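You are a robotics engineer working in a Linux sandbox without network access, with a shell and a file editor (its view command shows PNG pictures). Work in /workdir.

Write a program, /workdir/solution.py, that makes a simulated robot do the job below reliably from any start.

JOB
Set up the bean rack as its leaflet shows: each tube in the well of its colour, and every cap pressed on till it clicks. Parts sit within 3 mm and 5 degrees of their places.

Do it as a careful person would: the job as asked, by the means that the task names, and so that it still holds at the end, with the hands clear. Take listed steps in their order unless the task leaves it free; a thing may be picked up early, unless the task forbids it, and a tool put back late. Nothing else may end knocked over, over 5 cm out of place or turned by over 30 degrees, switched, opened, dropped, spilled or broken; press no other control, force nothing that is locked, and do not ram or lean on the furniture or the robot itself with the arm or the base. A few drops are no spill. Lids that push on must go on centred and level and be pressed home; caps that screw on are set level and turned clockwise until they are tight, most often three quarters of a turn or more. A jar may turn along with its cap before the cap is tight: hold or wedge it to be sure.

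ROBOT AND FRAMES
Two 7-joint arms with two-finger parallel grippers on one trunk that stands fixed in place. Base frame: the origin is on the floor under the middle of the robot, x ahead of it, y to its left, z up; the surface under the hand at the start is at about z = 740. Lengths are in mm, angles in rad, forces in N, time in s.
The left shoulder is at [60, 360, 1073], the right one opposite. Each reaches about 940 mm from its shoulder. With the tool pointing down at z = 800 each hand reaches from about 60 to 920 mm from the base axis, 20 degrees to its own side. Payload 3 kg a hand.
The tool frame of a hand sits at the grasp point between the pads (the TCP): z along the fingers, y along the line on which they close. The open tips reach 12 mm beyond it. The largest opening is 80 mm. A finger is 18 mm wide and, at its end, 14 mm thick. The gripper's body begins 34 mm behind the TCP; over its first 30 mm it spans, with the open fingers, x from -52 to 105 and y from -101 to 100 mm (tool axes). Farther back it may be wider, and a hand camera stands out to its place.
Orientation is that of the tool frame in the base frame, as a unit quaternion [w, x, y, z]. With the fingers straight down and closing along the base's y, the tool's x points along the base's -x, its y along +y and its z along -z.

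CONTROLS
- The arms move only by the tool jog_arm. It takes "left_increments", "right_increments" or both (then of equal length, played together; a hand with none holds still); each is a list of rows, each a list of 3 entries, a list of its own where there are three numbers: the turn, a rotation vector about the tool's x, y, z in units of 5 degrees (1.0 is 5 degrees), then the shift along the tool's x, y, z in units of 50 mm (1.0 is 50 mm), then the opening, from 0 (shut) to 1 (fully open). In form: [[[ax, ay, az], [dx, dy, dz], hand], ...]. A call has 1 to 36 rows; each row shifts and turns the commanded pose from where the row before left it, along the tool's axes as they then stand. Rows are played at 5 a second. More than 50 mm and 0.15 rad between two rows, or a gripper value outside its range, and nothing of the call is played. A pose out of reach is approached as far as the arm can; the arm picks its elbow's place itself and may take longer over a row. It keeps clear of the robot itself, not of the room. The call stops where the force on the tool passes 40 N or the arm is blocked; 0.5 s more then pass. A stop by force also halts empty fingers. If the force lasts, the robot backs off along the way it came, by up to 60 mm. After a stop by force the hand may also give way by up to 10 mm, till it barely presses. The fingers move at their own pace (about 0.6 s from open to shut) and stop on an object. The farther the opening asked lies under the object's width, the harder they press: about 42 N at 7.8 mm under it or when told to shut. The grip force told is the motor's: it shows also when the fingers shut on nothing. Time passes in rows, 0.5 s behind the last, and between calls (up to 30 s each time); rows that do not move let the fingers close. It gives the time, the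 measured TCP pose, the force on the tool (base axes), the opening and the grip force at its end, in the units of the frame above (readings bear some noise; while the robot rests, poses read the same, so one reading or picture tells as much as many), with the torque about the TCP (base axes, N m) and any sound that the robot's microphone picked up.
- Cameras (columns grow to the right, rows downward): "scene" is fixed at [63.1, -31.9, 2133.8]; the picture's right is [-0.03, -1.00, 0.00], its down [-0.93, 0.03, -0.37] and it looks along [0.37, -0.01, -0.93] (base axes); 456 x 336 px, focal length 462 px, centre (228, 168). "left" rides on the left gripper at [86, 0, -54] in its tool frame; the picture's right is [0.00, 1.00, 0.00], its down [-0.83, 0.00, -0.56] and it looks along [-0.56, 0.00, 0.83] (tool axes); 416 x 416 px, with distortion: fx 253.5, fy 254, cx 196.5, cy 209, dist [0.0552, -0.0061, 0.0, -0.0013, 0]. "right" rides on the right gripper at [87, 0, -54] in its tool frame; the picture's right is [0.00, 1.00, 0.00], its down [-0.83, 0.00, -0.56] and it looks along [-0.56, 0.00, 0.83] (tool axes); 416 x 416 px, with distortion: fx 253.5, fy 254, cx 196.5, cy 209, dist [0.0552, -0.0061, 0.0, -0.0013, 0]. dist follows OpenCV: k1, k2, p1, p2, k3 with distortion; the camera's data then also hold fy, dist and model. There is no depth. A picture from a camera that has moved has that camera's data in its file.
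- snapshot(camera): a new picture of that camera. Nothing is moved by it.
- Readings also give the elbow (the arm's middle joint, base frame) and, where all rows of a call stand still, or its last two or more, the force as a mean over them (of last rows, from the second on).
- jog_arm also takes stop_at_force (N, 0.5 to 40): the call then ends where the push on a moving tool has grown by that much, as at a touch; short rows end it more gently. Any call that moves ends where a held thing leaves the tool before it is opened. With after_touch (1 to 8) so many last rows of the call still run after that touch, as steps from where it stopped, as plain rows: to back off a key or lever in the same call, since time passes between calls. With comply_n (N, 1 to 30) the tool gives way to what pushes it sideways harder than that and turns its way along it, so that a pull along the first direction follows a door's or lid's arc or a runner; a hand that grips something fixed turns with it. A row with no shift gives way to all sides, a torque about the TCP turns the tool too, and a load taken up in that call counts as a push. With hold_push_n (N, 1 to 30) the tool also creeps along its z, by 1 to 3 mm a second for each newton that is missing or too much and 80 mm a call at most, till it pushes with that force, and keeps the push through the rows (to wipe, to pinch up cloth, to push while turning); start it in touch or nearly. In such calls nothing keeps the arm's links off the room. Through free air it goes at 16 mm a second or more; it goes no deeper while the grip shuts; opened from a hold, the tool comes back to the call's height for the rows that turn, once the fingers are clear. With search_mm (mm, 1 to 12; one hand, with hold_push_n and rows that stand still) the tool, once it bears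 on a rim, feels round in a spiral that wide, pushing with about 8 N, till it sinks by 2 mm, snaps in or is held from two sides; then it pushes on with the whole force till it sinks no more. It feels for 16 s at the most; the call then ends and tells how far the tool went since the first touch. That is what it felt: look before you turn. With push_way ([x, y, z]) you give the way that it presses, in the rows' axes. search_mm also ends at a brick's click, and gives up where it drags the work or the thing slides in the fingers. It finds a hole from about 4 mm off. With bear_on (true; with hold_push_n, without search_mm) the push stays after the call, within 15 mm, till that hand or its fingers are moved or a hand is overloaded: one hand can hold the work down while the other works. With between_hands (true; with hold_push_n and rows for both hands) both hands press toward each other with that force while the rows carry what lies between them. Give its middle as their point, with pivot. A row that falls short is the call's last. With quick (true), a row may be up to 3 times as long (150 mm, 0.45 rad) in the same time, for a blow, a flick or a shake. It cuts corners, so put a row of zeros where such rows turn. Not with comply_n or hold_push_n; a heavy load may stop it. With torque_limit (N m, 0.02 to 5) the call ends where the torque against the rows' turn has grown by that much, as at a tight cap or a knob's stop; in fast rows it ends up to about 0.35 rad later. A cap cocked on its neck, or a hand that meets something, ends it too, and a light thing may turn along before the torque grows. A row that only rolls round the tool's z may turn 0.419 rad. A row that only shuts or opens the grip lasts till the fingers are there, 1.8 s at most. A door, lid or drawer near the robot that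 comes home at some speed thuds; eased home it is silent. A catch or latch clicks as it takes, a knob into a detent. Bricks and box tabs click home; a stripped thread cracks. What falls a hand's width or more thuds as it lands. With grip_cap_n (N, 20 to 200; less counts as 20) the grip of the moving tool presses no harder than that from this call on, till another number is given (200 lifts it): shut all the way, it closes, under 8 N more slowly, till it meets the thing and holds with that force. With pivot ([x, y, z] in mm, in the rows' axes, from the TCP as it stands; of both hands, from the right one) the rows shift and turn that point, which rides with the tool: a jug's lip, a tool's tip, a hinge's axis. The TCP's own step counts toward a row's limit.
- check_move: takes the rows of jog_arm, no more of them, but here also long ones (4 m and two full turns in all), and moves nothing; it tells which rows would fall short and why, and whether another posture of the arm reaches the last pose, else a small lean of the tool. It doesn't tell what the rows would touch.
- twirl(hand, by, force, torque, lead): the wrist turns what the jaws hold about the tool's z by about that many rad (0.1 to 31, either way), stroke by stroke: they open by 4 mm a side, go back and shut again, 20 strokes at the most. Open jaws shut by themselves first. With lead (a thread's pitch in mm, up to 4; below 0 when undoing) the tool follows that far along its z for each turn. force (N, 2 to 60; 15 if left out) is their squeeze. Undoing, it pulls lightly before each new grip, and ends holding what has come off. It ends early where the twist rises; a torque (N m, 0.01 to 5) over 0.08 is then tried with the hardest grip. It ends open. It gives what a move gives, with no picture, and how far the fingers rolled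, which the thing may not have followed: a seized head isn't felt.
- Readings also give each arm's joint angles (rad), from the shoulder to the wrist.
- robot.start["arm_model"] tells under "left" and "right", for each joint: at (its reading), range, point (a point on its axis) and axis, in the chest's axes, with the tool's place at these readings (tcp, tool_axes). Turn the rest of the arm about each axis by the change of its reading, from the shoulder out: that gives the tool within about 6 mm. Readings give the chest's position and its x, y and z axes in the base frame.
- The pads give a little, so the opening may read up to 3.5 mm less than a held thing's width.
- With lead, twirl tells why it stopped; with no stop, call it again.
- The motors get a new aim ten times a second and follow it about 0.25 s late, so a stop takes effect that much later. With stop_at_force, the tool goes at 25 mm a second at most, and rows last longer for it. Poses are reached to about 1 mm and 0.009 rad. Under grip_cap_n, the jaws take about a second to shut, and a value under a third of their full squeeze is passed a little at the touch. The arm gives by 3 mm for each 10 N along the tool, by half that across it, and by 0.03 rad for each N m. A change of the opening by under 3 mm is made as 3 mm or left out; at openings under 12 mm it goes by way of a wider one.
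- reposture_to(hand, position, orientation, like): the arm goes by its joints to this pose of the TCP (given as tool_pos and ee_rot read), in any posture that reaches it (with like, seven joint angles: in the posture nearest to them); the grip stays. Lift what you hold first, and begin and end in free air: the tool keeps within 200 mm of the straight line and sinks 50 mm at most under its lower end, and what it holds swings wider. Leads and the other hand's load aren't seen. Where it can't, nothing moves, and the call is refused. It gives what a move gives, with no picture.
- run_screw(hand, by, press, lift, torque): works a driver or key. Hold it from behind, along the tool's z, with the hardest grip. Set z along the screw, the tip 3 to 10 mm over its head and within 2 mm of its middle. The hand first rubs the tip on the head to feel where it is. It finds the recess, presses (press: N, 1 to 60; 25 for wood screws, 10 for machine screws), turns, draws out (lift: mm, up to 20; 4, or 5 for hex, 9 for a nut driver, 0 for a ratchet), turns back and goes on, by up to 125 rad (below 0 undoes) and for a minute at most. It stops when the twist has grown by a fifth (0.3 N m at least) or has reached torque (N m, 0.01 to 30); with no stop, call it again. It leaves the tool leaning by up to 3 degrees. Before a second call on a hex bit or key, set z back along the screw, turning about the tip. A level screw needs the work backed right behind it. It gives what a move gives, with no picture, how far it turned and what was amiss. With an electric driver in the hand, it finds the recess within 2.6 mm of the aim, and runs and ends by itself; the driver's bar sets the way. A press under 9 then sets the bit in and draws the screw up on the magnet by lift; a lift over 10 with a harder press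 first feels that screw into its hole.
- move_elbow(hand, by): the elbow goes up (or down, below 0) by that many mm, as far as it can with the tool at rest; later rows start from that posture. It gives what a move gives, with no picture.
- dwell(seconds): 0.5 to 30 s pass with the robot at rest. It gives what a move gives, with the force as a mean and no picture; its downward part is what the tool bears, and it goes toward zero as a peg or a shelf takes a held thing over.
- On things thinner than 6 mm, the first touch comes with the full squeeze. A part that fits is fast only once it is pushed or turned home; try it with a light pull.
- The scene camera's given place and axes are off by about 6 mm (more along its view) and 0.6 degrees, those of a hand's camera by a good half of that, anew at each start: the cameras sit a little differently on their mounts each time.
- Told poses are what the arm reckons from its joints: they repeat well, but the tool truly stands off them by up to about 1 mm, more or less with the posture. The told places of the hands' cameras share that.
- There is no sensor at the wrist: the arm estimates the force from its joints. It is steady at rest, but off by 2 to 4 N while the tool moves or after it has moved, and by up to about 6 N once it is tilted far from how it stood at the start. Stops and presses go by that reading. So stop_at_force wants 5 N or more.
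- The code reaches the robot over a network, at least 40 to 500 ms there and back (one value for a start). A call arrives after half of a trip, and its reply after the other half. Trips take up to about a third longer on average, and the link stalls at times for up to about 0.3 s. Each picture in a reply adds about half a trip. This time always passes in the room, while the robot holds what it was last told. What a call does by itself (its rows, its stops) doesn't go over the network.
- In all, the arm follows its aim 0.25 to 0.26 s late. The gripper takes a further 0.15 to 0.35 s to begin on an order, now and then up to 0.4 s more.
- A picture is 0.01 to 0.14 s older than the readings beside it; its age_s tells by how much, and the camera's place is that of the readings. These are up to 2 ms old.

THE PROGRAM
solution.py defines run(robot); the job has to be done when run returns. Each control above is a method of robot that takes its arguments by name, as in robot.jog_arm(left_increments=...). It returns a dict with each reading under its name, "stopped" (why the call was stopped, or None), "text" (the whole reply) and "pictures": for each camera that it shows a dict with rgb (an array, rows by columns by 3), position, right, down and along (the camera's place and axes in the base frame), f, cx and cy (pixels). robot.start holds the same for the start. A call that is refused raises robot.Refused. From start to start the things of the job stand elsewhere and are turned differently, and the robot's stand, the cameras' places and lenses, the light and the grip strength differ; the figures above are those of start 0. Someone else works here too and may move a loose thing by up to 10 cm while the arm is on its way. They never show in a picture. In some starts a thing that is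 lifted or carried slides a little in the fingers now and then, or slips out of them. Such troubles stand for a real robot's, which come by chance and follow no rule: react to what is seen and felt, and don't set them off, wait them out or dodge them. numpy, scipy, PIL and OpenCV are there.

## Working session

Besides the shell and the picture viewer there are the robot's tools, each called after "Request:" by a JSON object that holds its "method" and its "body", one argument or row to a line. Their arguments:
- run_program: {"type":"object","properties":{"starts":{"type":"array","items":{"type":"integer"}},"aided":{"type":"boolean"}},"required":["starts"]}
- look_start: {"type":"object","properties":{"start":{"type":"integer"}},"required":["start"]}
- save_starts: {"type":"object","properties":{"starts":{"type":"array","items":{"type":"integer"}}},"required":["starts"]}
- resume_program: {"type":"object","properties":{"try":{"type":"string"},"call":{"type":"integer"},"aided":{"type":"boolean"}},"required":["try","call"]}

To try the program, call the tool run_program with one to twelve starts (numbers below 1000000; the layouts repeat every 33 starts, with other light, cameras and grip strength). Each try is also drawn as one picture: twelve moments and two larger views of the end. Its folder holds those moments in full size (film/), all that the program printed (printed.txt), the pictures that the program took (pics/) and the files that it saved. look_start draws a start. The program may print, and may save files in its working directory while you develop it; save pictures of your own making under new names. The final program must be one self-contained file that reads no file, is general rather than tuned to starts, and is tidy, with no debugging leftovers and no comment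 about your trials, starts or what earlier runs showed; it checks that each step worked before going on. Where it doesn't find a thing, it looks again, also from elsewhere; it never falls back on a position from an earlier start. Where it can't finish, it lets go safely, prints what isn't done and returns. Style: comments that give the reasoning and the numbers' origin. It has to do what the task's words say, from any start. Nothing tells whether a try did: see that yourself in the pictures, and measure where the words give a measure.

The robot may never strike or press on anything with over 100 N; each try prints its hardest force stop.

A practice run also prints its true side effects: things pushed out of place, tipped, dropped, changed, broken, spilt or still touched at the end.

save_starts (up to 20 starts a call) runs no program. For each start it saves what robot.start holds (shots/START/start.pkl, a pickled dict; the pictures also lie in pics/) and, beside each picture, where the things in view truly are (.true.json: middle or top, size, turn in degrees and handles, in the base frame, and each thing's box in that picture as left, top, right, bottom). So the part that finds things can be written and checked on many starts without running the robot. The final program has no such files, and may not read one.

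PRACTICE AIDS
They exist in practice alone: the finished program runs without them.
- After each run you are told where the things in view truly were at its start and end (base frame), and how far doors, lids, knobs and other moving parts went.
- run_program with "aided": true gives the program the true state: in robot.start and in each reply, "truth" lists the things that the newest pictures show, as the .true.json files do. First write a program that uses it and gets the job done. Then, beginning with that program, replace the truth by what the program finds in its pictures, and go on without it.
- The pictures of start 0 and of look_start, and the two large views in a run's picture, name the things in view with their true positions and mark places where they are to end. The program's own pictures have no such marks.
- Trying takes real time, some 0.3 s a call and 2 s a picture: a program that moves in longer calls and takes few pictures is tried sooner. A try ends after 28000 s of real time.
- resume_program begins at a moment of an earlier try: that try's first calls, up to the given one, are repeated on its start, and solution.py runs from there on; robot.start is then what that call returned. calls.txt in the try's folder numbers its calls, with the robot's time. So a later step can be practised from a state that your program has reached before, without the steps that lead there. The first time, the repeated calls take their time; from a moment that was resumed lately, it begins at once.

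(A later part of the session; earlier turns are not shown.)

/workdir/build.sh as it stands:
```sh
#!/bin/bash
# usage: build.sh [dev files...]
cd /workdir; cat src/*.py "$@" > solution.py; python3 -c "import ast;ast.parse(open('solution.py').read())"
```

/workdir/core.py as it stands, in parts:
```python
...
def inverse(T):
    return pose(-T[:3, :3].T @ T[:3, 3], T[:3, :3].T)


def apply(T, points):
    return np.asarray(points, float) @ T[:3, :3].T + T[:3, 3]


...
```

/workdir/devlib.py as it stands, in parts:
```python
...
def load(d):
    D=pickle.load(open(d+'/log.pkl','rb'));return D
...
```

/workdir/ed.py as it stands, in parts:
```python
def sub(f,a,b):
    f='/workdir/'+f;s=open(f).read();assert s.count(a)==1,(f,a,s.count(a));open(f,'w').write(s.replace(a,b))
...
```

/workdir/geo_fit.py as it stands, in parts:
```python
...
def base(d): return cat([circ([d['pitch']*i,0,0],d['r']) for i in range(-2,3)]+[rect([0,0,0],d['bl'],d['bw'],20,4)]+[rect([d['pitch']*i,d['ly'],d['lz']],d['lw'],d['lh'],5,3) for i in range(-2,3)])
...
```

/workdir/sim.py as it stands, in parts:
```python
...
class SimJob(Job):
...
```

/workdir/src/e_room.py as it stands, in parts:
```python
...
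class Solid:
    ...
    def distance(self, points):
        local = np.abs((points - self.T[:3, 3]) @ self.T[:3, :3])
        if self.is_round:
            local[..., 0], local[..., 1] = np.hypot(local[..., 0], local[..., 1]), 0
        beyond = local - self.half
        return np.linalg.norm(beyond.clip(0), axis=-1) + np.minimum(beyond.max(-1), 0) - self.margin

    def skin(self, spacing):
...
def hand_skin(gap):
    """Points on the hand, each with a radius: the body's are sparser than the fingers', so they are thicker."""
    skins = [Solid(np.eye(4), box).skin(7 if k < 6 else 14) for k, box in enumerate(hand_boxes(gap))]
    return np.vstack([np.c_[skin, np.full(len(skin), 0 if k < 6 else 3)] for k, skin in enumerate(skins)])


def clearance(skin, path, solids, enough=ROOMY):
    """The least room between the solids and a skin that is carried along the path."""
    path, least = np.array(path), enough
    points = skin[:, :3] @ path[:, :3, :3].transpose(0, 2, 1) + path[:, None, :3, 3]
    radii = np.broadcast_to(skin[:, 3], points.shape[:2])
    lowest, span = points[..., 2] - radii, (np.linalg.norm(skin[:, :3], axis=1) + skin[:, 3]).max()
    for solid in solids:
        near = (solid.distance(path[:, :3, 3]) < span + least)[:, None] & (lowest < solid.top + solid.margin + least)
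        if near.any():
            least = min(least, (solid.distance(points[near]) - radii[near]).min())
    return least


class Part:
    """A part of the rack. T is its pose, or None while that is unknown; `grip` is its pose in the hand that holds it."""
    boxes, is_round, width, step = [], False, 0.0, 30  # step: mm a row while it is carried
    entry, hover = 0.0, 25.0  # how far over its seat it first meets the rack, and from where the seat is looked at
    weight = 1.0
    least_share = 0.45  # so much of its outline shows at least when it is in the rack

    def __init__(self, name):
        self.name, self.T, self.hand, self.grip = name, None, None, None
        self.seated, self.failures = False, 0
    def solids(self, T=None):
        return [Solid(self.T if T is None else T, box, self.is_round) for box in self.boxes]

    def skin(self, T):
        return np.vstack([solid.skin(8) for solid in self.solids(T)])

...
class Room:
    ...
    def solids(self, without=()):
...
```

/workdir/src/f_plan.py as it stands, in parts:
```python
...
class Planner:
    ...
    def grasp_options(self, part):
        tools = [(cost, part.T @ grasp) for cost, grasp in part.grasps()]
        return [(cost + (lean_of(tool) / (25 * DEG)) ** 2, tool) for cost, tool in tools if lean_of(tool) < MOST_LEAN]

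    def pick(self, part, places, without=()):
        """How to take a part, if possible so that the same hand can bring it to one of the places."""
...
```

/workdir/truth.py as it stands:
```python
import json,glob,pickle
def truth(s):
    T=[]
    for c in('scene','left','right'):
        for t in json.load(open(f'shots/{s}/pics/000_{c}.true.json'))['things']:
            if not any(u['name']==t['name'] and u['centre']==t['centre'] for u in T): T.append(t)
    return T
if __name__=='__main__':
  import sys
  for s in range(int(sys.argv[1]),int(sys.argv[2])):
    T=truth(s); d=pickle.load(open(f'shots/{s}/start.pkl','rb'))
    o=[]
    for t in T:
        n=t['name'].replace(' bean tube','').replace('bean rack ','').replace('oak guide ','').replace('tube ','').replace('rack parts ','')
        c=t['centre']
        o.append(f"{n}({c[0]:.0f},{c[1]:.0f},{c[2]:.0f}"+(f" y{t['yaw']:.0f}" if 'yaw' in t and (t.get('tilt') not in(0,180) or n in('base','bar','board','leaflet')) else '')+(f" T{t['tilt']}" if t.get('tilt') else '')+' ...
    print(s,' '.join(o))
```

```bash
cd /workdir && sed -n 1,55p src/f_plan.py; cat simcase.py; cat sim.py; cat dev_job.py dev_drop.py
```

```text
# ---------------------------------------------------------------- planning

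HOVER = 90.0     # from this far back, the point between the pads' way lies in the middle of the picture
TRAVEL = 10.0    # clearance on the way: the arm cuts corners a little
SPARES = np.array([12, 7])  # how much wider than a part the fingers open, if there is room and if there is not
SEATING_LEAN, MOST_LEAN = 32 * DEG, 52 * DEG  # of the hand: at the rack, where it has to feel well, and anywhere
BALL = np.array([[0, 0, 0, 75.0]])  # encloses the arm round its elbow, forearm and wrist joints
# Here the upper arm stands upright, so the joints can go back to their usual angles with the elbow at rest.
PARK = {hand: tool_pose((605, 330 * SIDE[hand], 1170), -60 * DEG * SIDE[hand]) for hand in HANDS}
MEETINGS = [(490, 0, z) for z in (880, 930, 980)]  # where a part changes hands: low, in case it falls

State = namedtuple("State", "tool joints")
Move = namedtuple("Move", "cost hand tool opening route end stroke", defaults=[None])  # the route ends short of `tool`


def backed(tool):
    return tool @ pose(-Z * HOVER)


def bare(points):
    """A skin without thickness."""
    return np.c_[points, np.zeros(len(points))]


def awkwardness(hand, tool):
    """A cheap guess of how badly the pose suits the arm. Its last joint is midway with the camera 45 degrees outward."""
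    lean, yaw = lean_and_yaw(tool)
    natural = np.arctan2(tool[1, 3] - 360 * SIDE[hand], tool[0, 3] - 60) - 45 * DEG * SIDE[hand]
    return (wrapped(yaw - natural) / (130 * DEG)) ** 2 + max(0, -SIDE[hand] * tool[1, 3] / 100)


def crowding(room):
    return 2 * ramp(room, 8, 0) ** 2


def cheapest(options, work_out, enough=4):
    """The best result of work_out(*option) over options that begin with a lower bound of its cost."""
    results = []
    for option in sorted(options, key=lambda option: option[0]):
        if len(results) == enough or any(result.cost <= option[0] for result in results):
            break
        results += filter(None, [work_out(*option)])
    return min(results, key=lambda result: result.cost, default=None)


def resting(part, R):
    """The rotation nearest to R in which the part rests on a level top."""
    up = Z if R[2, 2] > -0.3 else -Z
    if isinstance(part, Tube) and abs(R[2, 2]) < 0.7:
        up = unit(R[:, 2] * (1, 1, 0))
    return turn(swing(R[:, 2], up)) @ R


from sim import *
def case(n):
    board,leaflet,wood,parts,name,s=pickle.load(open(f'data/case_{n}.pkl','rb'))
    def setup(J):
        r=J.room;r.board,r.wood=board,wood;r.leaflet=leaflet if leaflet is not None else r.leaflet
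        for p in r.parts: p.T,p.hand,p.grip,p.seated=parts[p.name];p.clicked=p.seated
        if n==97: r.bar.T=pose((402,3,761),turn(Z*91*DEG)@turn(X*-50*DEG))@pose(Z*5);print(r.bar.T[:3,2])
        u=[p for p in r.parts if p.name==name][0];J.undone=lambda:[] if u.seated else [u]
    return one(s%33,setup)[1]
if __name__=='__main__':
    for r in Pool(2).imap(case,[int(x) for x in sys.argv[1].split(',')],1): print(r,flush=True)
# offline: run the job's logic on true layouts, with kinematics only
from devlib import *
from multiprocessing import Pool
import traceback,io,contextlib
def true_room(room,s):
    T=truth(s);tt=get(T,'rack parts')[0]
    room.board=pose((*tt['centre'][:2],BOARD),turn(Z*tt['yaw']*DEG))
    tl=get(T,'bean rack leaf')
    room.leaflet=pose((*tl[0]['centre'][:2],TABLE),turn(Z*tl[0]['yaw']*DEG))@pose((0,-96,0)) if tl else room.board@pose((280,160,-16))
    room.wood=np.ones(GRID.shape[:2],np.float32)
    t=get(T,'bean rack base')[0];R=turn(Z*t['yaw']*DEG)
    if t['tilt']: R=turn(Y*t['tilt']*DEG)@R
    room.base.T=pose(t['centre'],R)@pose((0,6,-13.5))
    t=get(T,'oak')[0];room.bar.T=pose(t['centre'],turn(Z*t['yaw']*DEG))@pose(Z*5)
    for u in room.tubes:
        t=get(T,u.colour+' bean')[0];u.T=pose(t['centre'],axes(heading((t['yaw']-90+180*(s>=33))*DEG),Z) if t['tilt']>45 else np.eye(3))
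    for u,t in zip(room.caps,get(T,'tube cap')):
        R=np.eye(3)
        if t['tilt']>150: R=turn(np.pi*X)
        elif t['tilt']>10:
            l=apply(inverse(room.board),t['centre']);k=(np.abs(l[:2])-BOARD_HALF).argmax();o=room.board[:3,k]*np.sign(l[k])
            R=axes(Z+np.tan(t['tilt']*DEG)*o,o)
        u.T=pose(t['centre'],R)
class Fake:
    class Refused(Exception): pass
    def __init__(s,start): s.start=start
def desc(tool):
    l,y=lean_and_yaw(tool);return f"y{y/DEG:.0f}l{lean_of(tool)/DEG:.0f}"
class SimArms(Arms):
    def pose(s,h): return s.aim[h] if hasattr(s,'aim') else Arms.pose(s,h)
    def play(s,h,path,**o):
        C=s.chain[h];q=s.joints(h);tr=C.follow(q,path)
        if tr is None:
            s.out.append('<short>');C2=Chain.__new__(Chain);C2.__dict__=dict(C.__dict__);C2.range=C.range+[-.09,.09];tr=C2.follow(q,path)
            if tr is None: return 'fell short'
        s.readings[h+'_joint angles']=tr[-1];s.aim[h]=path[-1]
        if h=='left': s.ymax=max(s.ymax,max(C.forward(x)[1][3,1] for x in tr))
    def reposture(s,h,goal,q):
        s.out.append('R' if distance(goal,s.aim[h])<5 else 'NOPARK');s.aim[h]=goal;s.readings[h+'_joint angles']=q
class SimJob(Job):
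    def __init__(s,n):
        Job.__init__(s,Fake(pickle.load(open(f'shots/{n%33}/start.pkl','rb'))));s.arms=SimArms(s.robot);s.planner.arms=s.arms;s.out=s.arms.out=[];s.arms.ymax=0;true_room(s.room,n)
        for h in HANDS: s.park(h)
    def look(s,h): return None
    def check_hold(s,h): pass
    def survey(s):
        s.n=getattr(s,'n',0)+1
        if s.n>2: raise KeyboardInterrupt
    def check_seats(s): pass
    def look_again(s,p,v): pass
    def see_grip(s,p,v): pass
    def see_seat(s,p,v): pass
    def hide_around(s,v,*a,**k): pass
    def see_offer(s,p,t): p.T=s.arms.pose(p.hand)@p.grip
    def see_on_rack(s,p,v): p.T,p.seated=s.room.seat_of(p),True
    def press(s,h): s.arms.clicked=True
    def close_on(s,p,h,tool):
        if s.arms.line(h,tool,15): raise Trouble('short')
        s.out.append((f"[{desc(s.arms.aim[p.hand])}]" if p.hand else p.name[:3]+':')+h[0].upper()+desc(tool));return inverse(tool)@p.T
    def release(s,p,o):
        s.out.append('>'+desc(s.arms.aim[p.hand]));return Job.release(s,p,o)
    def leave(s,p):
        s.out.append('LEAVE');Job.leave(s,p);s.out.append(f"@{p.T[0,3]:.0f},{p.T[1,3]:.0f}")
    def move_in(s,h,tool): s.out.append('SHOVE'+h[0]+desc(tool));return not s.arms.line(h,tool,15)
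    def make_room(s,p): s.out.append('ROOM('+p.name[:3]+')');Job.make_room(s,p)
def one(n,setup=None):
    t0=time.time();f=io.StringIO();J=SimJob(n)
    if setup: setup(J)
    def h(*a): J.out.append('TIMEOUT');raise KeyboardInterrupt
    import signal;signal.signal(signal.SIGALRM,h);signal.alarm(130)
    try:
        with contextlib.redirect_stdout(f): J.do();J.finish()
    except KeyboardInterrupt: f.write('ABORT')
    except Exception: J.out.append('EXC '+traceback.format_exc()[-500:])
    o=' '.join(J.out);txt=f.getvalue().replace('The rack is set up, and all five caps have clicked.\n','').replace('Looking again, as','')
    txt='|'.join(dict.fromkeys(txt.split('\n')))
    flag='!!' if txt or 'EXC' in o else '!' if any(k in o for k in('LEAVE','ROOM','NOPARK','short')) else ''
    return flag,f"{n}{flag} {time.time()-t0:.0f}s e{J.arms.ymax-J.room.board[1,3]:.0f} {o[:700]} {txt}"
if __name__=='__main__':
    cv2.setNumThreads(1);a=sys.argv[1]
    S=range(33) if a=='all' else [33+s for s in range(33) if any('bean tube' in t['name'] and t['tilt']>45 for t in truth(s))] if a=='rev' else [int(x) for x in a.split(',')]
    for f,r in Pool(2).imap_unordered(one,S,1):
        if f or len(sys.argv)>2: print(r,flush=True)

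import pickle,time,sys,traceback
np.set_printoptions(suppress=True,precision=1,linewidth=200)
LOG=[];JOGS=[];DBG=open('dbg.txt','w',buffering=1)
def dbg(*a): print(*a,file=DBG)
def caller(n=2): return sys._getframe(n).f_code.co_name
def tdesc(T):
    l,y=lean_and_yaw(T);return f"{T[:3,3]} y{y/DEG:.0f} l{lean_of(T)/DEG:.0f}"
_fit=fit
def fit(views,outline,start,*a,**k):
    r=_fit(views,outline,start,*a,**k);c=caller();c=caller(3) if c=='fit' else c;c=caller(4) if c=='<listcomp>' and caller(4)=='see_on_rack' else c
    if c in('look_again','see_grip','see_seat','see_on_rack','see_offer','check_seats','recheck'):
        F=views[0].tool if c=='see_grip' else np.eye(4)
        dbg(f"    fit {c} v{len(LOG)-1} d{F[:3,:3].T@(r[0]-start)[:3,3]} r{F[:3,:3].T@rotvec(r[0][:3,:3]@start[:3,:3].T)/DEG} sh{r[1]:.2f} n{r[2]}")
    return r
_lead=foil_end_lead
def foil_end_lead(views,T):
    r=_lead(views,T)
    if caller()!='settle_tube': dbg(f"    lead {caller()} {r:.2f}")
    return r
_hol=hollowness
def hollowness(views,T):
    r=_hol(views,T)
    if caller()!='settle_cap': dbg(f"    hollow {caller()} {r:.2f}")
    return r
_sf=shows_foil
def shows_foil(v,T):
    r=_sf(v,T);dbg('    foil',r);return r
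CAP=560
class Proxy:
    def __init__(s,robot): s.r=robot;s.start=robot.start;s.Refused=robot.Refused;s.n=0
    def __getattr__(s,name):
        def f(**k):
            s.n+=1
            if s.n>CAP: raise RuntimeError('call cap')
            r=getattr(s.r,name)(**k);s.last=r
            if name!='snapshot':
                if caller(3)=='grip' and caller(4)=='close_on': dbg('    grip gaps',r['left_finger_gap'],r['right_finger_gap'])
                h='left' if 'left_increments' in k or k.get('hand')=='left' else 'right'
                if r['stopped'] or r.get('heard') or name!='jog_arm' or caller(4)=='press': dbg(f"    #{s.n} {name} {h} {np.array(r[h+'_tool_pos'])} F{np.array(r[h+'_force'])} gap{r[h+'_finger_gap']} {r.get('heard') or ''} {(r['stopped'] or '')[:110]}")
            return r
        return f
_play=Arms.play
def play(self,hand,path,**o):
    q=self.joints(hand);T0=self.aim[hand];r=_play(self,hand,path,**o)
    JOGS.append((hand,q,T0,path,self.joints(hand),r))
    if not r and not o and distance(self.pose(hand),path[-1])>3 and caller()!='press': dbg('    SHORT',hand,tdesc(self.pose(hand)),'wanted',tdesc(path[-1]),self.joints(hand))
    return r
Arms.play=play
class DevJob(Job):
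    def look(self,hand):
        reply=self.arms.note(self.robot.snapshot(camera=hand));p=dict(reply['pictures'][hand])
        v=View(p,hand,self.arms.pose(hand),self.arms.gap(hand),self.mounts)
        p['rgb']=cv2.imencode('.png',p['rgb'])[1]
        LOG.append(dict(hand=hand,picture=p,tool=v.tool,gap=self.arms.gap(hand),tag=caller(),truth=reply.get('truth'),call=self.robot.n,mounts=dict(self.mounts),
            parts={x.name:(x.T,x.hand,x.grip,x.seated) for x in self.room.parts}))
        return v
def trace(name):
    f=getattr(Job,name)
    def g(self,*a,**k):
        t=time.process_time()
        dbg(f"{'' if name in('step','survey') else '  '}#{self.robot.n} t{self.arms.readings['clock']:.0f} {name}",*[x.name for x in a if isinstance(x,Part)],*[x for x in a if isinstance(x,str)],*[tdesc(x) for x in a if name=='close_on' and isinstance(x,np.ndarray)])
        try: r=f(self,*a,**k)
        except Exception as e: dbg('  !!',name,repr(e)[:200]);raise
        if name=='hand_over': dbg('    ->',r)
        if name=='close_on': dbg('    gap',self.arms.gap(a[1]),'grip',r[:3,3],'q',self.arms.joints(a[1]))
        if name=='lower': dbg('    ->',r,'left',(self.arms.pose(a[0].hand)-a[1]@inverse(a[0].grip))[:3,3],tdesc(self.arms.pose(a[0].hand)))
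        if name=='survey': dbg('  '+' '.join(f"{x.name[:3]}"+('*' if x.seated else '')+('None' if x.T is None else f"{x.T[:3,3].round().astype(int)}z{x.T[2,2]:.1f}") for x in self.room.parts))
        return r
    setattr(DevJob,name,g)
for n in 'survey step close_on shove make_room hand_over lower press leave press_again check_seats'.split(): trace(n)
def run(robot):
    job=DevJob(Proxy(robot))
    try:
        job.do();job.finish()
    except RuntimeError: print('call cap')
    except Exception: dbg(traceback.format_exc());print('EXC',traceback.format_exc()[-150:])
    finally:
        dbg('END calls',job.robot.n,'clock',job.arms.readings['clock'],'pics',len(LOG),'cpu',round(time.process_time()))
        pickle.dump(dict(log=LOG,jogs=JOGS,start={k:v for k,v in robot.start.items() if k!='pictures'}),open('log.pkl','wb'))

# stress test: let go of the held part now and then
RNG=None;DROPS=[0];CAP=800
def carry(self,hand,path):
    global RNG
    if RNG is None: RNG=np.random.default_rng(int(abs(np.sum(self.robot.start['left_tool_pos']))*1000+np.sum(self.robot.start['pictures']['scene']['rgb'][::7,::7])))
    part=self.room.held_by(hand)
    if part and DROPS[0]<4 and part is not self.room.base:
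        for k in range(1,len(path)-1):
            if RNG.random()<(0.022 if part is self.room.bar else 0.011):
                DROPS[0]+=1;a=self.arms
                n=k%33;a.play(hand,path[:k-n]) if k>n else None
                p=path[k-n:k+3];rows=a.rows(hand,p)
                for r in rows[n:]: r[2]=(part.width+8)/80
                a.note(self.robot.jog_arm(**{hand+'_increments':rows}));a.aim[hand]=a.pose(hand)
                dbg('    DROP',part.name,(path[k]@part.grip)[:3,3]);a.play(hand,[shifted(a.aim[hand],Z*30)]);a.grip(hand,0)
                self.check_hold(hand);raise Trouble('drop failed')
    return Job.carry(self,hand,path)
DevJob.carry=carry
```

```bash
cd /workdir && cat src/d_find.py
```

```text
# ---------------------------------------------------------------- finding the things

CELL = 3.0
WORK_AREA = ((180, -560), (1060, 620))
GRID = np.stack(np.meshgrid(*[np.arange(low, high, CELL) for low, high in np.transpose(WORK_AREA)]), -1)
LEVEL = np.array([30, 30, 0.5, 0.2 * DEG, 0.2 * DEG, 0.3])  # slack of a thing that stands flat at a known height


def level(height):
    """The cells of the table's plan, at this height."""
    return np.dstack([GRID, np.full(GRID.shape[:2], height)])


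def on_plan(image, points):
    return sample(image, (points[..., :2] - WORK_AREA[0]) / CELL)


def fuse(views, height, measure):
    """A plan of measure(view, pixels), averaged over the views; steep views count the most, and one alone less."""
    points, total, weight = level(height), 0, 0.15
    for view in views:
        pixels = view.project(points)
        share = cv2.erode(sample(view.free, pixels), np.ones((15, 15))) * unit(view.camera[:3, 3] - points)[..., 2] ** 2
        total, weight = total + share * measure(view, pixels), weight + share
    return (total / weight).astype(np.float32)


def peaks(image, height, least, count):
    top = (image == maximum_filter(image, 9)) & (image > least)
    return level(height)[top][np.argsort(-image[top])[:count]]


def annulus_mean(image, inner, outer):
    n = int(outer / CELL)
    radius = CELL * np.hypot(*np.mgrid[-n:n + 1, -n:n + 1])
    kernel = ((radius >= inner) & (radius <= outer)).astype(np.float32)
    return cv2.filter2D(image, -1, kernel / kernel.sum())


def wood_plan(views, height):
    return fuse(views, height, lambda view, pixels: sample(view.wood, pixels))


def find_board(views):
    """The board, as the rectangle that has no wood just inside its edge and wood just outside."""
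    wood = wood_plan(views, BOARD - 6)
    offsets = CELL * np.dstack(np.mgrid[-115:116, -115:116][::-1])
    best = -1.0, None
    for yaw in np.arange(-178, 0, 4) * DEG:
        beyond = (np.abs(offsets @ turn(Z * yaw)[:2, :2]) - BOARD_HALF).max(2)
        kernel = (np.sign(beyond) * (np.abs(beyond) < 24)).astype(np.float32)
        match = cv2.filter2D(wood, -1, kernel / (kernel > 0).sum(), borderType=cv2.BORDER_CONSTANT)
        if match.max() > best[0]:
            best = match.max(), pose(level(BOARD).reshape(-1, 3)[match.argmax()], turn(Z * yaw))
    return fit(views, board_outline, best[1], LEVEL, (14, 10, 6, 4))[0] if best[0] > 0.25 else None


def find_leaflet(views, board):
    """The leaflet behind the board, as the sheet that has wood before its foot and beside its lower corners."""
    up = np.array([0, np.sin(LEAFLET_LEAN), np.cos(LEAFLET_LEAN)])
    edge = [(X * x, up, -Y) for x in np.linspace(-190, 190, 8)]
    edge += [(X * side * LEAFLET_HALF_WIDTH + up * v, -X * side, X * side) for side in (-1, 1) for v in (20, 50, 80, 110)]
    probes = np.array([[point + 7 * inward for point, inward, _ in edge], [point + 7 * out for point, _, out in edge]])

    def best_of(start, xs, ys, yaws):
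        poses = np.array([start @ pose((x, y, 0), turn(Z * yaw)) for x, y, yaw in itertools.product(xs, ys, yaws)])
        points = np.einsum("nij,skj->nski", poses[:, :3, :3], probes) + poses[:, None, None, :3, 3]
        total, weight = 0, 1
        for view in views:
            wood, seen = view.read(view.wood, points)
            total, weight = total + seen.all(1) * (wood[:, 1] - wood[:, 0]), weight + seen.all(1)
        scores = (total / weight).mean(1)
        return scores.max(), poses[scores.argmax()]

    behind = board @ pose((0, BOARD_HALF[1], TABLE - BOARD))
    _, T = best_of(behind, np.arange(-500, 501, 12), np.arange(5, 130, 10), np.array([-4, 0, 4]) * DEG)
    score, T = best_of(T, np.arange(-16, 17, 4), np.arange(-12, 13, 3), np.arange(-4, 5) * DEG)
    return T if score > 0.15 else None


def best_row(maps, height):
    """The best row of five marks a pitch apart, mark k being read in maps[k]: (score, pose of its middle)."""
    ways = np.array([heading(a) for a in np.arange(0, 360, 2) * DEG])
    best = 0.0, None
    for k, image in enumerate(maps):
        for peak in peaks(image, height, 0.1, 10):
            scores = np.mean([np.sqrt(on_plan(m, peak + ways * PITCH * (j - k)).clip(0)) for j, m in enumerate(maps)], 0)
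            way = ways[scores.argmax()]
            if scores.max() > best[0]:
                best = scores.max(), pose(peak + way * PITCH * (2 - k), axes(Z, way))
    return best


def best_fit(results, least):
    T, share, _ = max(results, key=lambda result: result[1], default=(None, 0, 0))
    return T if share > least else None


def find_base(views, outline, last_seen):
    """The base, by its row of coloured labels. The bands of tubes in it make a row too, which lies to one side."""
    slack, reaches = (20, 20, 6, 0.07, 0.07, 0.1), (12, 10, 8, 5, 3)
    rows, results = [], [] if last_seen is None else [fit(views, outline, last_seen, LEVEL, reaches[2:])]
    for support in (BOARD, TABLE):
        height = support + BASE_HEIGHT - WELL_DEPTH
        maps = [annulus_mean(fuse(views, height, lambda v, pixels: sample(v.paint[c], pixels)), 0, 9) for c in COLOURS]
        rows.append(best_row(maps, height))
    for aside, (score, row) in itertools.product((0, 14, -14, 28, -28, 42, -42, 56, -56, 70, -70), rows):
        if score > 0.3 and (aside == 0 or best_fit(results, 0.5) is None):
            results.append(fit(views, outline, row @ pose((0, aside - LABEL_Y, WELL_DEPTH)), slack, reaches))
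    return best_fit(results, 0.3)


def find_bar(views, base):
    """The loose bar, by its row of holes: dark spots in wood, or on the table just their rims."""
    def holes(view, pixels):
        light = sample(view.light, pixels)
        depth = annulus_mean(light, 18, 22) - annulus_mean(light, 0, 14)
        return np.clip(depth, 0, 0.6) * annulus_mean(sample(view.wood, pixels), 18, 22) ** 2

    results = []
    for height in (BAR_ON_RESTS, BOARD + BAR_THICK, TABLE + BAR_THICK, base[2, 3] + PIN_TOP + BAR_THICK / 2):
        local = apply(inverse(base), level(height))
        off_block = (np.abs(local[..., 0]) > 130) | (np.abs(local[..., 1]) > 25) | (local[..., 2] > SHOULDER)
        score, row = best_row([fuse(views, height, holes) * off_block] * 5, height)
        if score > 0.2:
            result = fit(views, bar_outline, row, reaches=(10, 8, 6))
            if np.linalg.norm(result[0][:3, 3] - base[:3, 3]) > 15:  # else it has settled on the base's wells
                results.append(result)
    return best_fit(results, 0.25)


def band_scores(views, colour, poses):
    """For each pose, how well the band would be of the colour and its surroundings not: 0 to 1."""
    middles, axis = np.array([T[:3, 3] for T in poses]), np.array([T[:3, 2] for T in poses])
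    # (angle round the tube from the eye, radius, height)
    inside = [(a, TUBE_RADIUS, z) for a in (-0.8, 0, 0.8) for z in np.linspace(BAND[0] + 5, BAND[1] - 5, 5)]
    outside = [(a, TUBE_RADIUS + 6, z) for a in (-1.5, 1.5) for z in np.linspace(BAND[0] + 5, BAND[1] - 5, 3)]
    outside += [(a, TUBE_RADIUS, z) for a in (-0.5, 0, 0.5) for z in (BAND[0] - 8, BAND[1] + 8)]
    angle, radius, height = np.array(inside + outside).T[..., None]
    total, weight = 0, 0.2
    for view in views:
        sight = unit(view.camera[:3, 3] - middles)
        across = np.cross(axis, sight)
        side, front = unit(across)[:, None], unit(np.cross(across, axis))[:, None]
        paint, seen = view.read(view.paint[colour], middles[:, None] + height * axis[:, None]
                                + radius * (np.cos(angle) * front + np.sin(angle) * side))
        share = seen.all(1) * (across ** 2).sum(1) * np.minimum(view.scale(middles), 1)
        score = paint[:, :len(inside)].mean(1) - 1.5 * paint[:, len(inside):].mean(1)
        total, weight = total + share * score.clip(0), weight + share
    return total / weight


def foil_end_lead(views, T):
    """Above 0 if T's z points to the foil: 15 mm beyond the band it is clear there, and dark with beans below."""
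    middle, axis, total, weight = apply(T, Z * BAND_MIDDLE), T[:3, 2], 0, 0.02
    for view in views:
        side = unit(np.cross(axis, view.camera[:3, 3] - middle))
        front, levels, squareness = np.cross(side, axis), [], 1
        for end in (1, -1):
            tip = middle + end * axis * (BAND[1] - BAND_MIDDLE + 15.5)
            slant = end * axis @ unit(view.camera[:3, 3] - tip)
            # Seen aslant, the beans reach farthest on the tube's near or far side.
            outermost = -front * np.clip(30 * slant, -11, 11)
            probes = [tip + outermost + axis * along + side * across for along in (-2, 2) for across in (-6, 0, 6)]
            levels.append(view.read(view.red, np.array(probes)))
            squareness *= 1 - slant ** 2
        if levels[0][1].all() and levels[1][1].all():
            share = (squareness * min(view.scale(middle), 1.5)) ** 2
            total, weight = total + share * (np.median(levels[0][0]) - np.median(levels[1][0])), weight + share
    return total / weight


def shows_foil(view, T):
    """Whether the end that T's z points to is the foil: that shines, while the bottom is as dark as the beans."""
    end = view.read(view.light, apply(T, np.vstack([ring(radius, TUBE_HALF)[0] for radius in (3, 6, 9, 11)])))[0]
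    wall = ring(TUBE_RADIUS, BAND[1] + 4)
    beans = view.read(view.light, apply(T, wall[0][faces(wall, inverse(T)[:3] @ view.camera[:, 3])]))[0]
    return len(beans) == 0 or np.percentile(end, 96) - np.percentile(beans, 15) > 0.45


def stands_on_its_foil(views, colour, seat):
    """Whether the tube in the rack is upside down, which puts the upper edge of its band 8 mm lower."""
    def edge(eye):
        return tube_outline(colour, in_rack=True)(eye)[2:]

    (_, upright, _), (_, reversed_, count) = (
        fit(views, edge, shifted(seat, -Z * drop), (0.8, 0.8, 1, DEG, DEG, DEG), (3, 2, 1.5)) for drop in (0, sum(BAND)))
    return count > 5 and reversed_ > upright + 0.45


def is_upright(T):
    return T[2, 2] > 0.7


def settle_tube(views, colour, T, reaches=(12, 8, 5, 3, 2)):
    """Fits a tube near T. A lying one gets its z towards the foil."""
    if is_upright(T):
        return fit(views, tube_outline(colour), pose(T[:3, 3]), (30, 30, 1.5, 0.5 * DEG, 0.5 * DEG, 0.01), reaches)
    T, share, count = fit(views, tube_outline(colour), T, (30, 30, 3, 0.3, 0.3, 0.5), reaches)
    return T @ TUBE_REVERSED if foil_end_lead(views, T) < 0 else T, share, count


def find_tube(views, colour):
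    """A loose tube, by its band: each patch of the colour suggests poses, and all views judge them."""
    guesses = []
    for view in views:
        mask = cv2.morphologyEx((view.paint[colour] * view.free > 0.5).astype(np.uint8), cv2.MORPH_CLOSE, np.ones((3, 3)))
        _, _, stats, centroids = cv2.connectedComponentsWithStats(mask)
        for area, pixel in zip(stats[1:, cv2.CC_STAT_AREA], centroids[1:]):
            spot = view.on_level(pixel, BOARD + 20)
            inside = (spot[:2] > WORK_AREA[0]).all() and (spot[:2] < WORK_AREA[1]).all()
            if inside and 250 < area / view.scale(spot) ** 2 < 4500:  # a band shows 30 x 53 mm, more when it stands
                for support in (TABLE, BOARD):
                    # What shows of a standing band lies 12 mm before the tube's axis on average.
                    front = view.on_level(pixel, support + TUBE_HALF + BAND_MIDDLE)
                    guesses.append(pose(front + 12 * unit((front - view.camera[:3, 3]) * (1, 1, 0)) - Z * BAND_MIDDLE))
                    middle = view.on_level(pixel, support + TUBE_RADIUS + 6) - 6 * Z
                    guesses += [pose(middle - heading(a) * BAND_MIDDLE, axes(heading(a), Z))
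                                for a in np.arange(0, 180, 15) * DEG]
    if not guesses:
        return None
    tried, results = [], []
    for k in np.argsort(-band_scores(views, colour, guesses)):
        if len(tried) < 5 and all(np.linalg.norm(guesses[k][:3, 3] - T[:3, 3]) > 12 for T in tried):
            tried.append(guesses[k])
            T, share, count = settle_tube(views, colour, guesses[k])
            results.append((T, band_scores(views, colour, [T])[0] * share, count))
    return best_fit(results, 0.15)


def hollowness(views, T):
    """Above 0 if the end of the cap that T's z points to is the open one: its rim is lighter than what lies within."""
    total, weight = 0, 0.05
    for view in views:
        facing = T[:3, 2] @ unit(view.camera[:3, 3] - T[:3, 3])
        radii = (CAP_RADIUS - 1.3, CAP_RADIUS - 2.3, CAP_BORE - 3, CAP_BORE - 6)
        light, seen = view.read(view.light, apply(T, [ring(r, np.sign(facing) * CAP_HALF)[0] for r in radii]))
        seen = seen.all(0)
        if seen.mean() > 0.6:
            contrast = np.median((light[:2].max(0) - light[2:].min(0))[seen])
            share = (facing * min(view.scale(T[:3, 3]), 2)) ** 2
            total, weight = total + share * np.sign(facing) * (contrast - 0.08), weight + share
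    return total / weight


def settle_cap(views, T):
    """Fits a cap near T, with its z towards the closed end. One that is nearly flat stands on the table or board."""
    T, share, count = fit(views, cap_outline, T, (30, 30, 8, 0.3, 0.3, 0.3), (10, 8, 5, 3, 2, 1.5))
    support = min(TABLE, BOARD, key=lambda height: abs(T[2, 3] - CAP_HALF - height))
    tilt = np.arccos(min(1, abs(T[2, 2])))
    if tilt < 14 * DEG and abs(T[2, 3] - CAP_HALF - support) < 4:
        T = pose((T[0, 3], T[1, 3], support + CAP_HALF))
    elif 24 * DEG < tilt < 58 * DEG and abs(T[2, 3] - LEANING_HEIGHT) < 7:
        # Its shaded wall hardly shows, which makes it look steeper than it can be.
        frame = pose((T[0, 3], T[1, 3], LEANING_HEIGHT), axes(Z, T[:3, 2] * np.sign(T[2, 2])))
        T = fit(views, cap_outline, frame @ pose(R=turn(Y * LEANING_TILT)), (30, 30, 0.3, 3 * DEG, 0.3 * DEG, 0.3),
                (8, 5, 3, 2, 1.5), frame)[0]
    return T @ REVERSED if hollowness(views, T) > 0 else T, share, count


def find_caps(views, board, taken):
    """The poses of loose caps, the surest first. `taken` tells for points whether another thing is there."""
    def around(image, radius, count):
        steps = [np.round(heading(a)[:2] * radius / CELL).astype(int) for a in np.arange(count) * 2 * np.pi / count]
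        return np.array([np.roll(image, step, (0, 1)) for step in steps])

    def stands_out(view, pixels):
        # A cap is lighter than the board and less brown than the table, to nearly all sides.
        maps = [annulus_mean(sample(m, pixels), 0, 9) for m in (view.red, view.blue)]
        red, blue = (m - around(m, 33, 8) for m in maps)
        return np.clip(np.sort(np.maximum(blue, 2 * (blue - red)), 0)[1:4].mean(0), 0, 0.6)

    def ridges(view, pixels):
        thin = cv2.morphologyEx(view.light, cv2.MORPH_TOPHAT, np.ones((7, 7)))
        return sample(cv2.dilate(np.minimum(thin, 0.4), np.ones((3, 3))), pixels)

    height = TABLE + 20  # between the tops of caps on the table and the middles of those on the board
    blobs, found = fuse(views, height, stands_out), []
    # A cap fills a disc; a stripe does not, and goes on to both sides.
    blobs = np.sort(around(blobs, 7, 8), 0)[1] - 0.7 * np.minimum(*np.split(around(blobs, 26, 24), 2)).max(0)
    blobs = annulus_mean(blobs, 0, 5)
    spots = [spot for spot in peaks(blobs, height, 0.05, 60) if not taken(spot)][:16]
    for support in (TABLE, BOARD):  # of one that is upside down, just the thin rim may stand out
        rings = np.sort(around(fuse(views, support + 2 * CAP_HALF, ridges), (CAP_RADIUS + CAP_BORE) / 2, 16), 0)[3]
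        spots += [spot for spot in peaks(rings, height, 0.08, 30) if not taken(spot)][:4]
    for spot in spots:
        if any(np.linalg.norm(T[:2, 3] - spot[:2]) < 20 for _, T in found):
            continue
        near = [v for v in views if v.scale(spot) > 0.45 and v.read(v.free, spot)[1]]
        local = apply(inverse(board), spot)
        beyond = np.abs(local[:2]) - BOARD_HALF
        guesses = [pose(spot + Z * (support + CAP_HALF - height)) for support, possible in
                   ((BOARD, beyond.max() < 8), (TABLE, beyond.max() > 8)) if possible]
        if abs(beyond.max()) < 30:  # it may lean on the board's edge
            outward = board[:3, beyond.argmax()] * np.sign(local[beyond.argmax()])
            guesses.append(pose(spot, axes(Z + 0.7 * outward, outward)))
        results = [settle_cap(near, T) for T in guesses if near]
        if best_fit(results, 0.7) is None:  # or lie on its side
            results += [settle_cap(near, pose(spot + Z * (guesses[0][2, 3] + CAP_HALF - height), axes(heading(a), Z)))
                        for a in np.arange(0, 180, 45) * DEG if near]
        T, share, count = max(results, key=lambda result: result[1], default=(None, 0, 0))
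        if share > 0.68 and count > 60 and T[2, 3] < BOARD + 35 and not taken(T[:3, 3]):
            found.append((share, T))
    found = [T for _, T in sorted(found, key=lambda entry: -entry[0])]
    return [T for k, T in enumerate(found) if all(distance(T, other) > 25 for other in found[:k])]
```

```bash
cd /workdir && ./build.sh && cat devlib.py | head -30 && cat > prof1.py <<'E'
from simcase import *
import cProfile,pstats
n=int(sys.argv[1])
board,leaflet,wood,parts,name,s=pickle.load(open(f'data/case_{n}.pkl','rb'))
J=SimJob(s%33);r=J.room;r.board,r.wood=board,wood;r.leaflet=leaflet if leaflet is not None else r.leaflet
for p in r.parts: p.T,p.hand,p.grip,p.seated=parts[p.name];p.clicked=p.seated
u=[p for p in r.parts if p.name==name][0]
np.set_printoptions(suppress=True,precision=1)
print(name,u.T[:3,3],u.T[:3,2],'local',apply(inverse(board),u.T[:3,3]),board[:3,:3].T@u.T[:3,2],'base',apply(inverse(board),r.base.T[:3,3]),'leaf',apply(inverse(board),r.leaflet[:3,3]),len(J.planner.grasp_options(u)))
pr=cProfile.Profile();pr.enable();m=J.planner.pick(u,None);pr.disable();print(m is None)
if len(sys.argv)>2: pstats.Stats(pr).sort_stats('cumtime').print_stats(12)
E
OMP_NUM_THREADS=1 python3 prof1.py 90 v | cut -c1-150; for n in 91 92 95; do OMP_NUM_THREADS=1 python3 prof1.py $n; done
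```

```text
import sys,glob,pickle,json,re,time
src=''.join(open(f).read() for f in sorted(glob.glob('/workdir/src/*.py')))
open('/workdir/core.py','w').write(src)
from core import *
import core
np.set_printoptions(suppress=True,precision=1,linewidth=200)
from truth import truth as _truth
def truth(s):
    s%=33;T=_truth(s)
    if s<7: T+= [t for t in _truth(s+33) if not any(u['name']==t['name'] for u in T)]
    return T
def load(d):
    D=pickle.load(open(d+'/log.pkl','rb'));return D
def surveys(): return [(int(d.split('start')[1]),d) for d in sorted(glob.glob('runs/007_*'))]
def views_of(log,mounts=None):
    m=mounts or {h:np.eye(4) for h in HANDS}
    return [View(l['picture'],l['hand'],l['tool'],l['gap'],m) for l in log],m
def draw(v,items,scale=2):
    im=cv2.resize(v.rgb[...,::-1].astype(np.uint8),None,fx=scale,fy=scale,interpolation=cv2.INTER_CUBIC)
    for outline,T in items:
        for p in outline(inverse(T)[:3]@v.camera[:,3]):
            if len(p[0]):
                q=v.project(apply(T,p[0]));ok=sample(v.free,q)>.99
                for u,o in zip(q,ok):
                    if np.isfinite(u).all(): cv2.circle(im,tuple(np.round(((u+.5)*scale-.5)*8).astype(int)),8,(0,255,0) if o else (0,0,255),-1,cv2.LINE_AA,3)
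    return im
def get(T,n): return [t for t in T if t['name'].startswith(n)]
def yawof(v): return np.degrees(np.arctan2(v[1],v[0]))
def run_views(d):
    L=load(d)['log'];V=[]
purple tube [491.2 -91.2 753.4] [-0. -1. -0.] local [ 141.  -149.1   -0.3] [ 1.  0. -0.] base [ 175.2 -291.7    5.7] leaf [296. 172. -16.] 1530
True
         5137090 function calls in 10.674 seconds

   Ordered by: cumulative time
   List reduced from 129 to 12 due to restriction <12>

   ncalls  tottime  percall  cumtime  percall filename:lineno(function)
        1    0.016    0.016   10.674   10.674 /workdir/core.py:1280(pick)
        1    0.021    0.021   10.107   10.107 /workdir/core.py:1152(cheapest)
     3060    0.028    0.000   10.080    0.003 /workdir/core.py:1289(work_out)
     3060    0.032    0.000    9.950    0.003 /workdir/core.py:1250(reach)
     6120    2.081    0.000    9.914    0.002 /workdir/core.py:922(clearance)
   248118    2.902    0.000    7.008    0.000 /workdir/core.py:899(distance)
   759678    2.871    0.000    2.871    0.000 {method 'reduce' of 'numpy.ufunc' objects}
   254238    0.099    0.000    1.770    0.000 {method 'max' of 'numpy.ndarray' objects}
   248118    0.106    0.000    0.553    0.000 {method 'clip' of 'numpy.ndarray' objects}


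yellow tube [884.7 -21.9 755.2] [1.  0.3 0. ] local [  8.4 196.3   0.5] [-0.3  1.   0. ] base [   1.5 -303.7    5.5] leaf [244. 162. -16.] 1530
True
purple tube [391.3 -20.8 754.8] [ 0. -1.  0.] local [  71.1 -249.4    1.1] [1. 0. 0.] base [  50.2 -305.8    6.3] leaf [268.2 172.  -16. ] 1530
True
guide bar [307.6 135.3 748.2] [-0.  0.  1.] local [ -85.5 -331.6   -3. ] [-0. -0.  1.] base [ 149.8 -303.5    6.4] leaf [236. 165. -16.] 410
True
```

```bash
cd /workdir && cat ed.py && mkdir -p bak/src_ctx6 && cp src/*.py bak/src_ctx6/ && cat > e1.py <<'E'
from ed import *
sub(E,'''class Part:
    """A part of the rack.''','''def fitting(skin, poses, solids):
    """The indices of the poses in which the skin is clear of the solids."""
    poses = np.reshape(poses, (-1, 4, 4))
    points = skin[::7, :3] @ poses[:, :3, :3].transpose(0, 2, 1) + poses[:, None, :3, 3]
    left = np.arange(len(poses))
    for solid in solids:  # a few of the points rule out most poses at little cost
        left = left[(solid.distance(points[left]) >= skin[::7, 3]).all(1)]
    return (k for k in left if clearance(skin, [poses[k]], solids, 0) >= 0)


class Part:
    """A part of the rack.''')
sub(E,'''    for solid in solids:
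        near = (solid.distance(path''','''    for solid in solids:
        if least < -10:  # how much worse it gets does not matter
            break
        near = (solid.distance(path''')
E
python3 e1.py; python3 - <<'E'
import os
os.environ['OMP_NUM_THREADS']='1'
from devlib import *
print(hand_skin(42).shape)
E
```

```text
def sub(f,a,b):
    f='/workdir/'+f;s=open(f).read();assert s.count(a)==1,(f,a,s.count(a));open(f,'w').write(s.replace(a,b))
def between(f,a,b,new):
    f='/workdir/'+f;s=open(f).read();assert s.count(a)==1,(f,a,s.count(a));i=s.index(a);j=s.index(b,i) if b else len(s);open(f,'w').write(s[:i]+new+s[j:])
A,B,C,D,E,F,G=['src/'+n+'.py' for n in 'a_head b_arms c_vision d_find e_room f_plan g_job'.split()]
(1238, 4)
```

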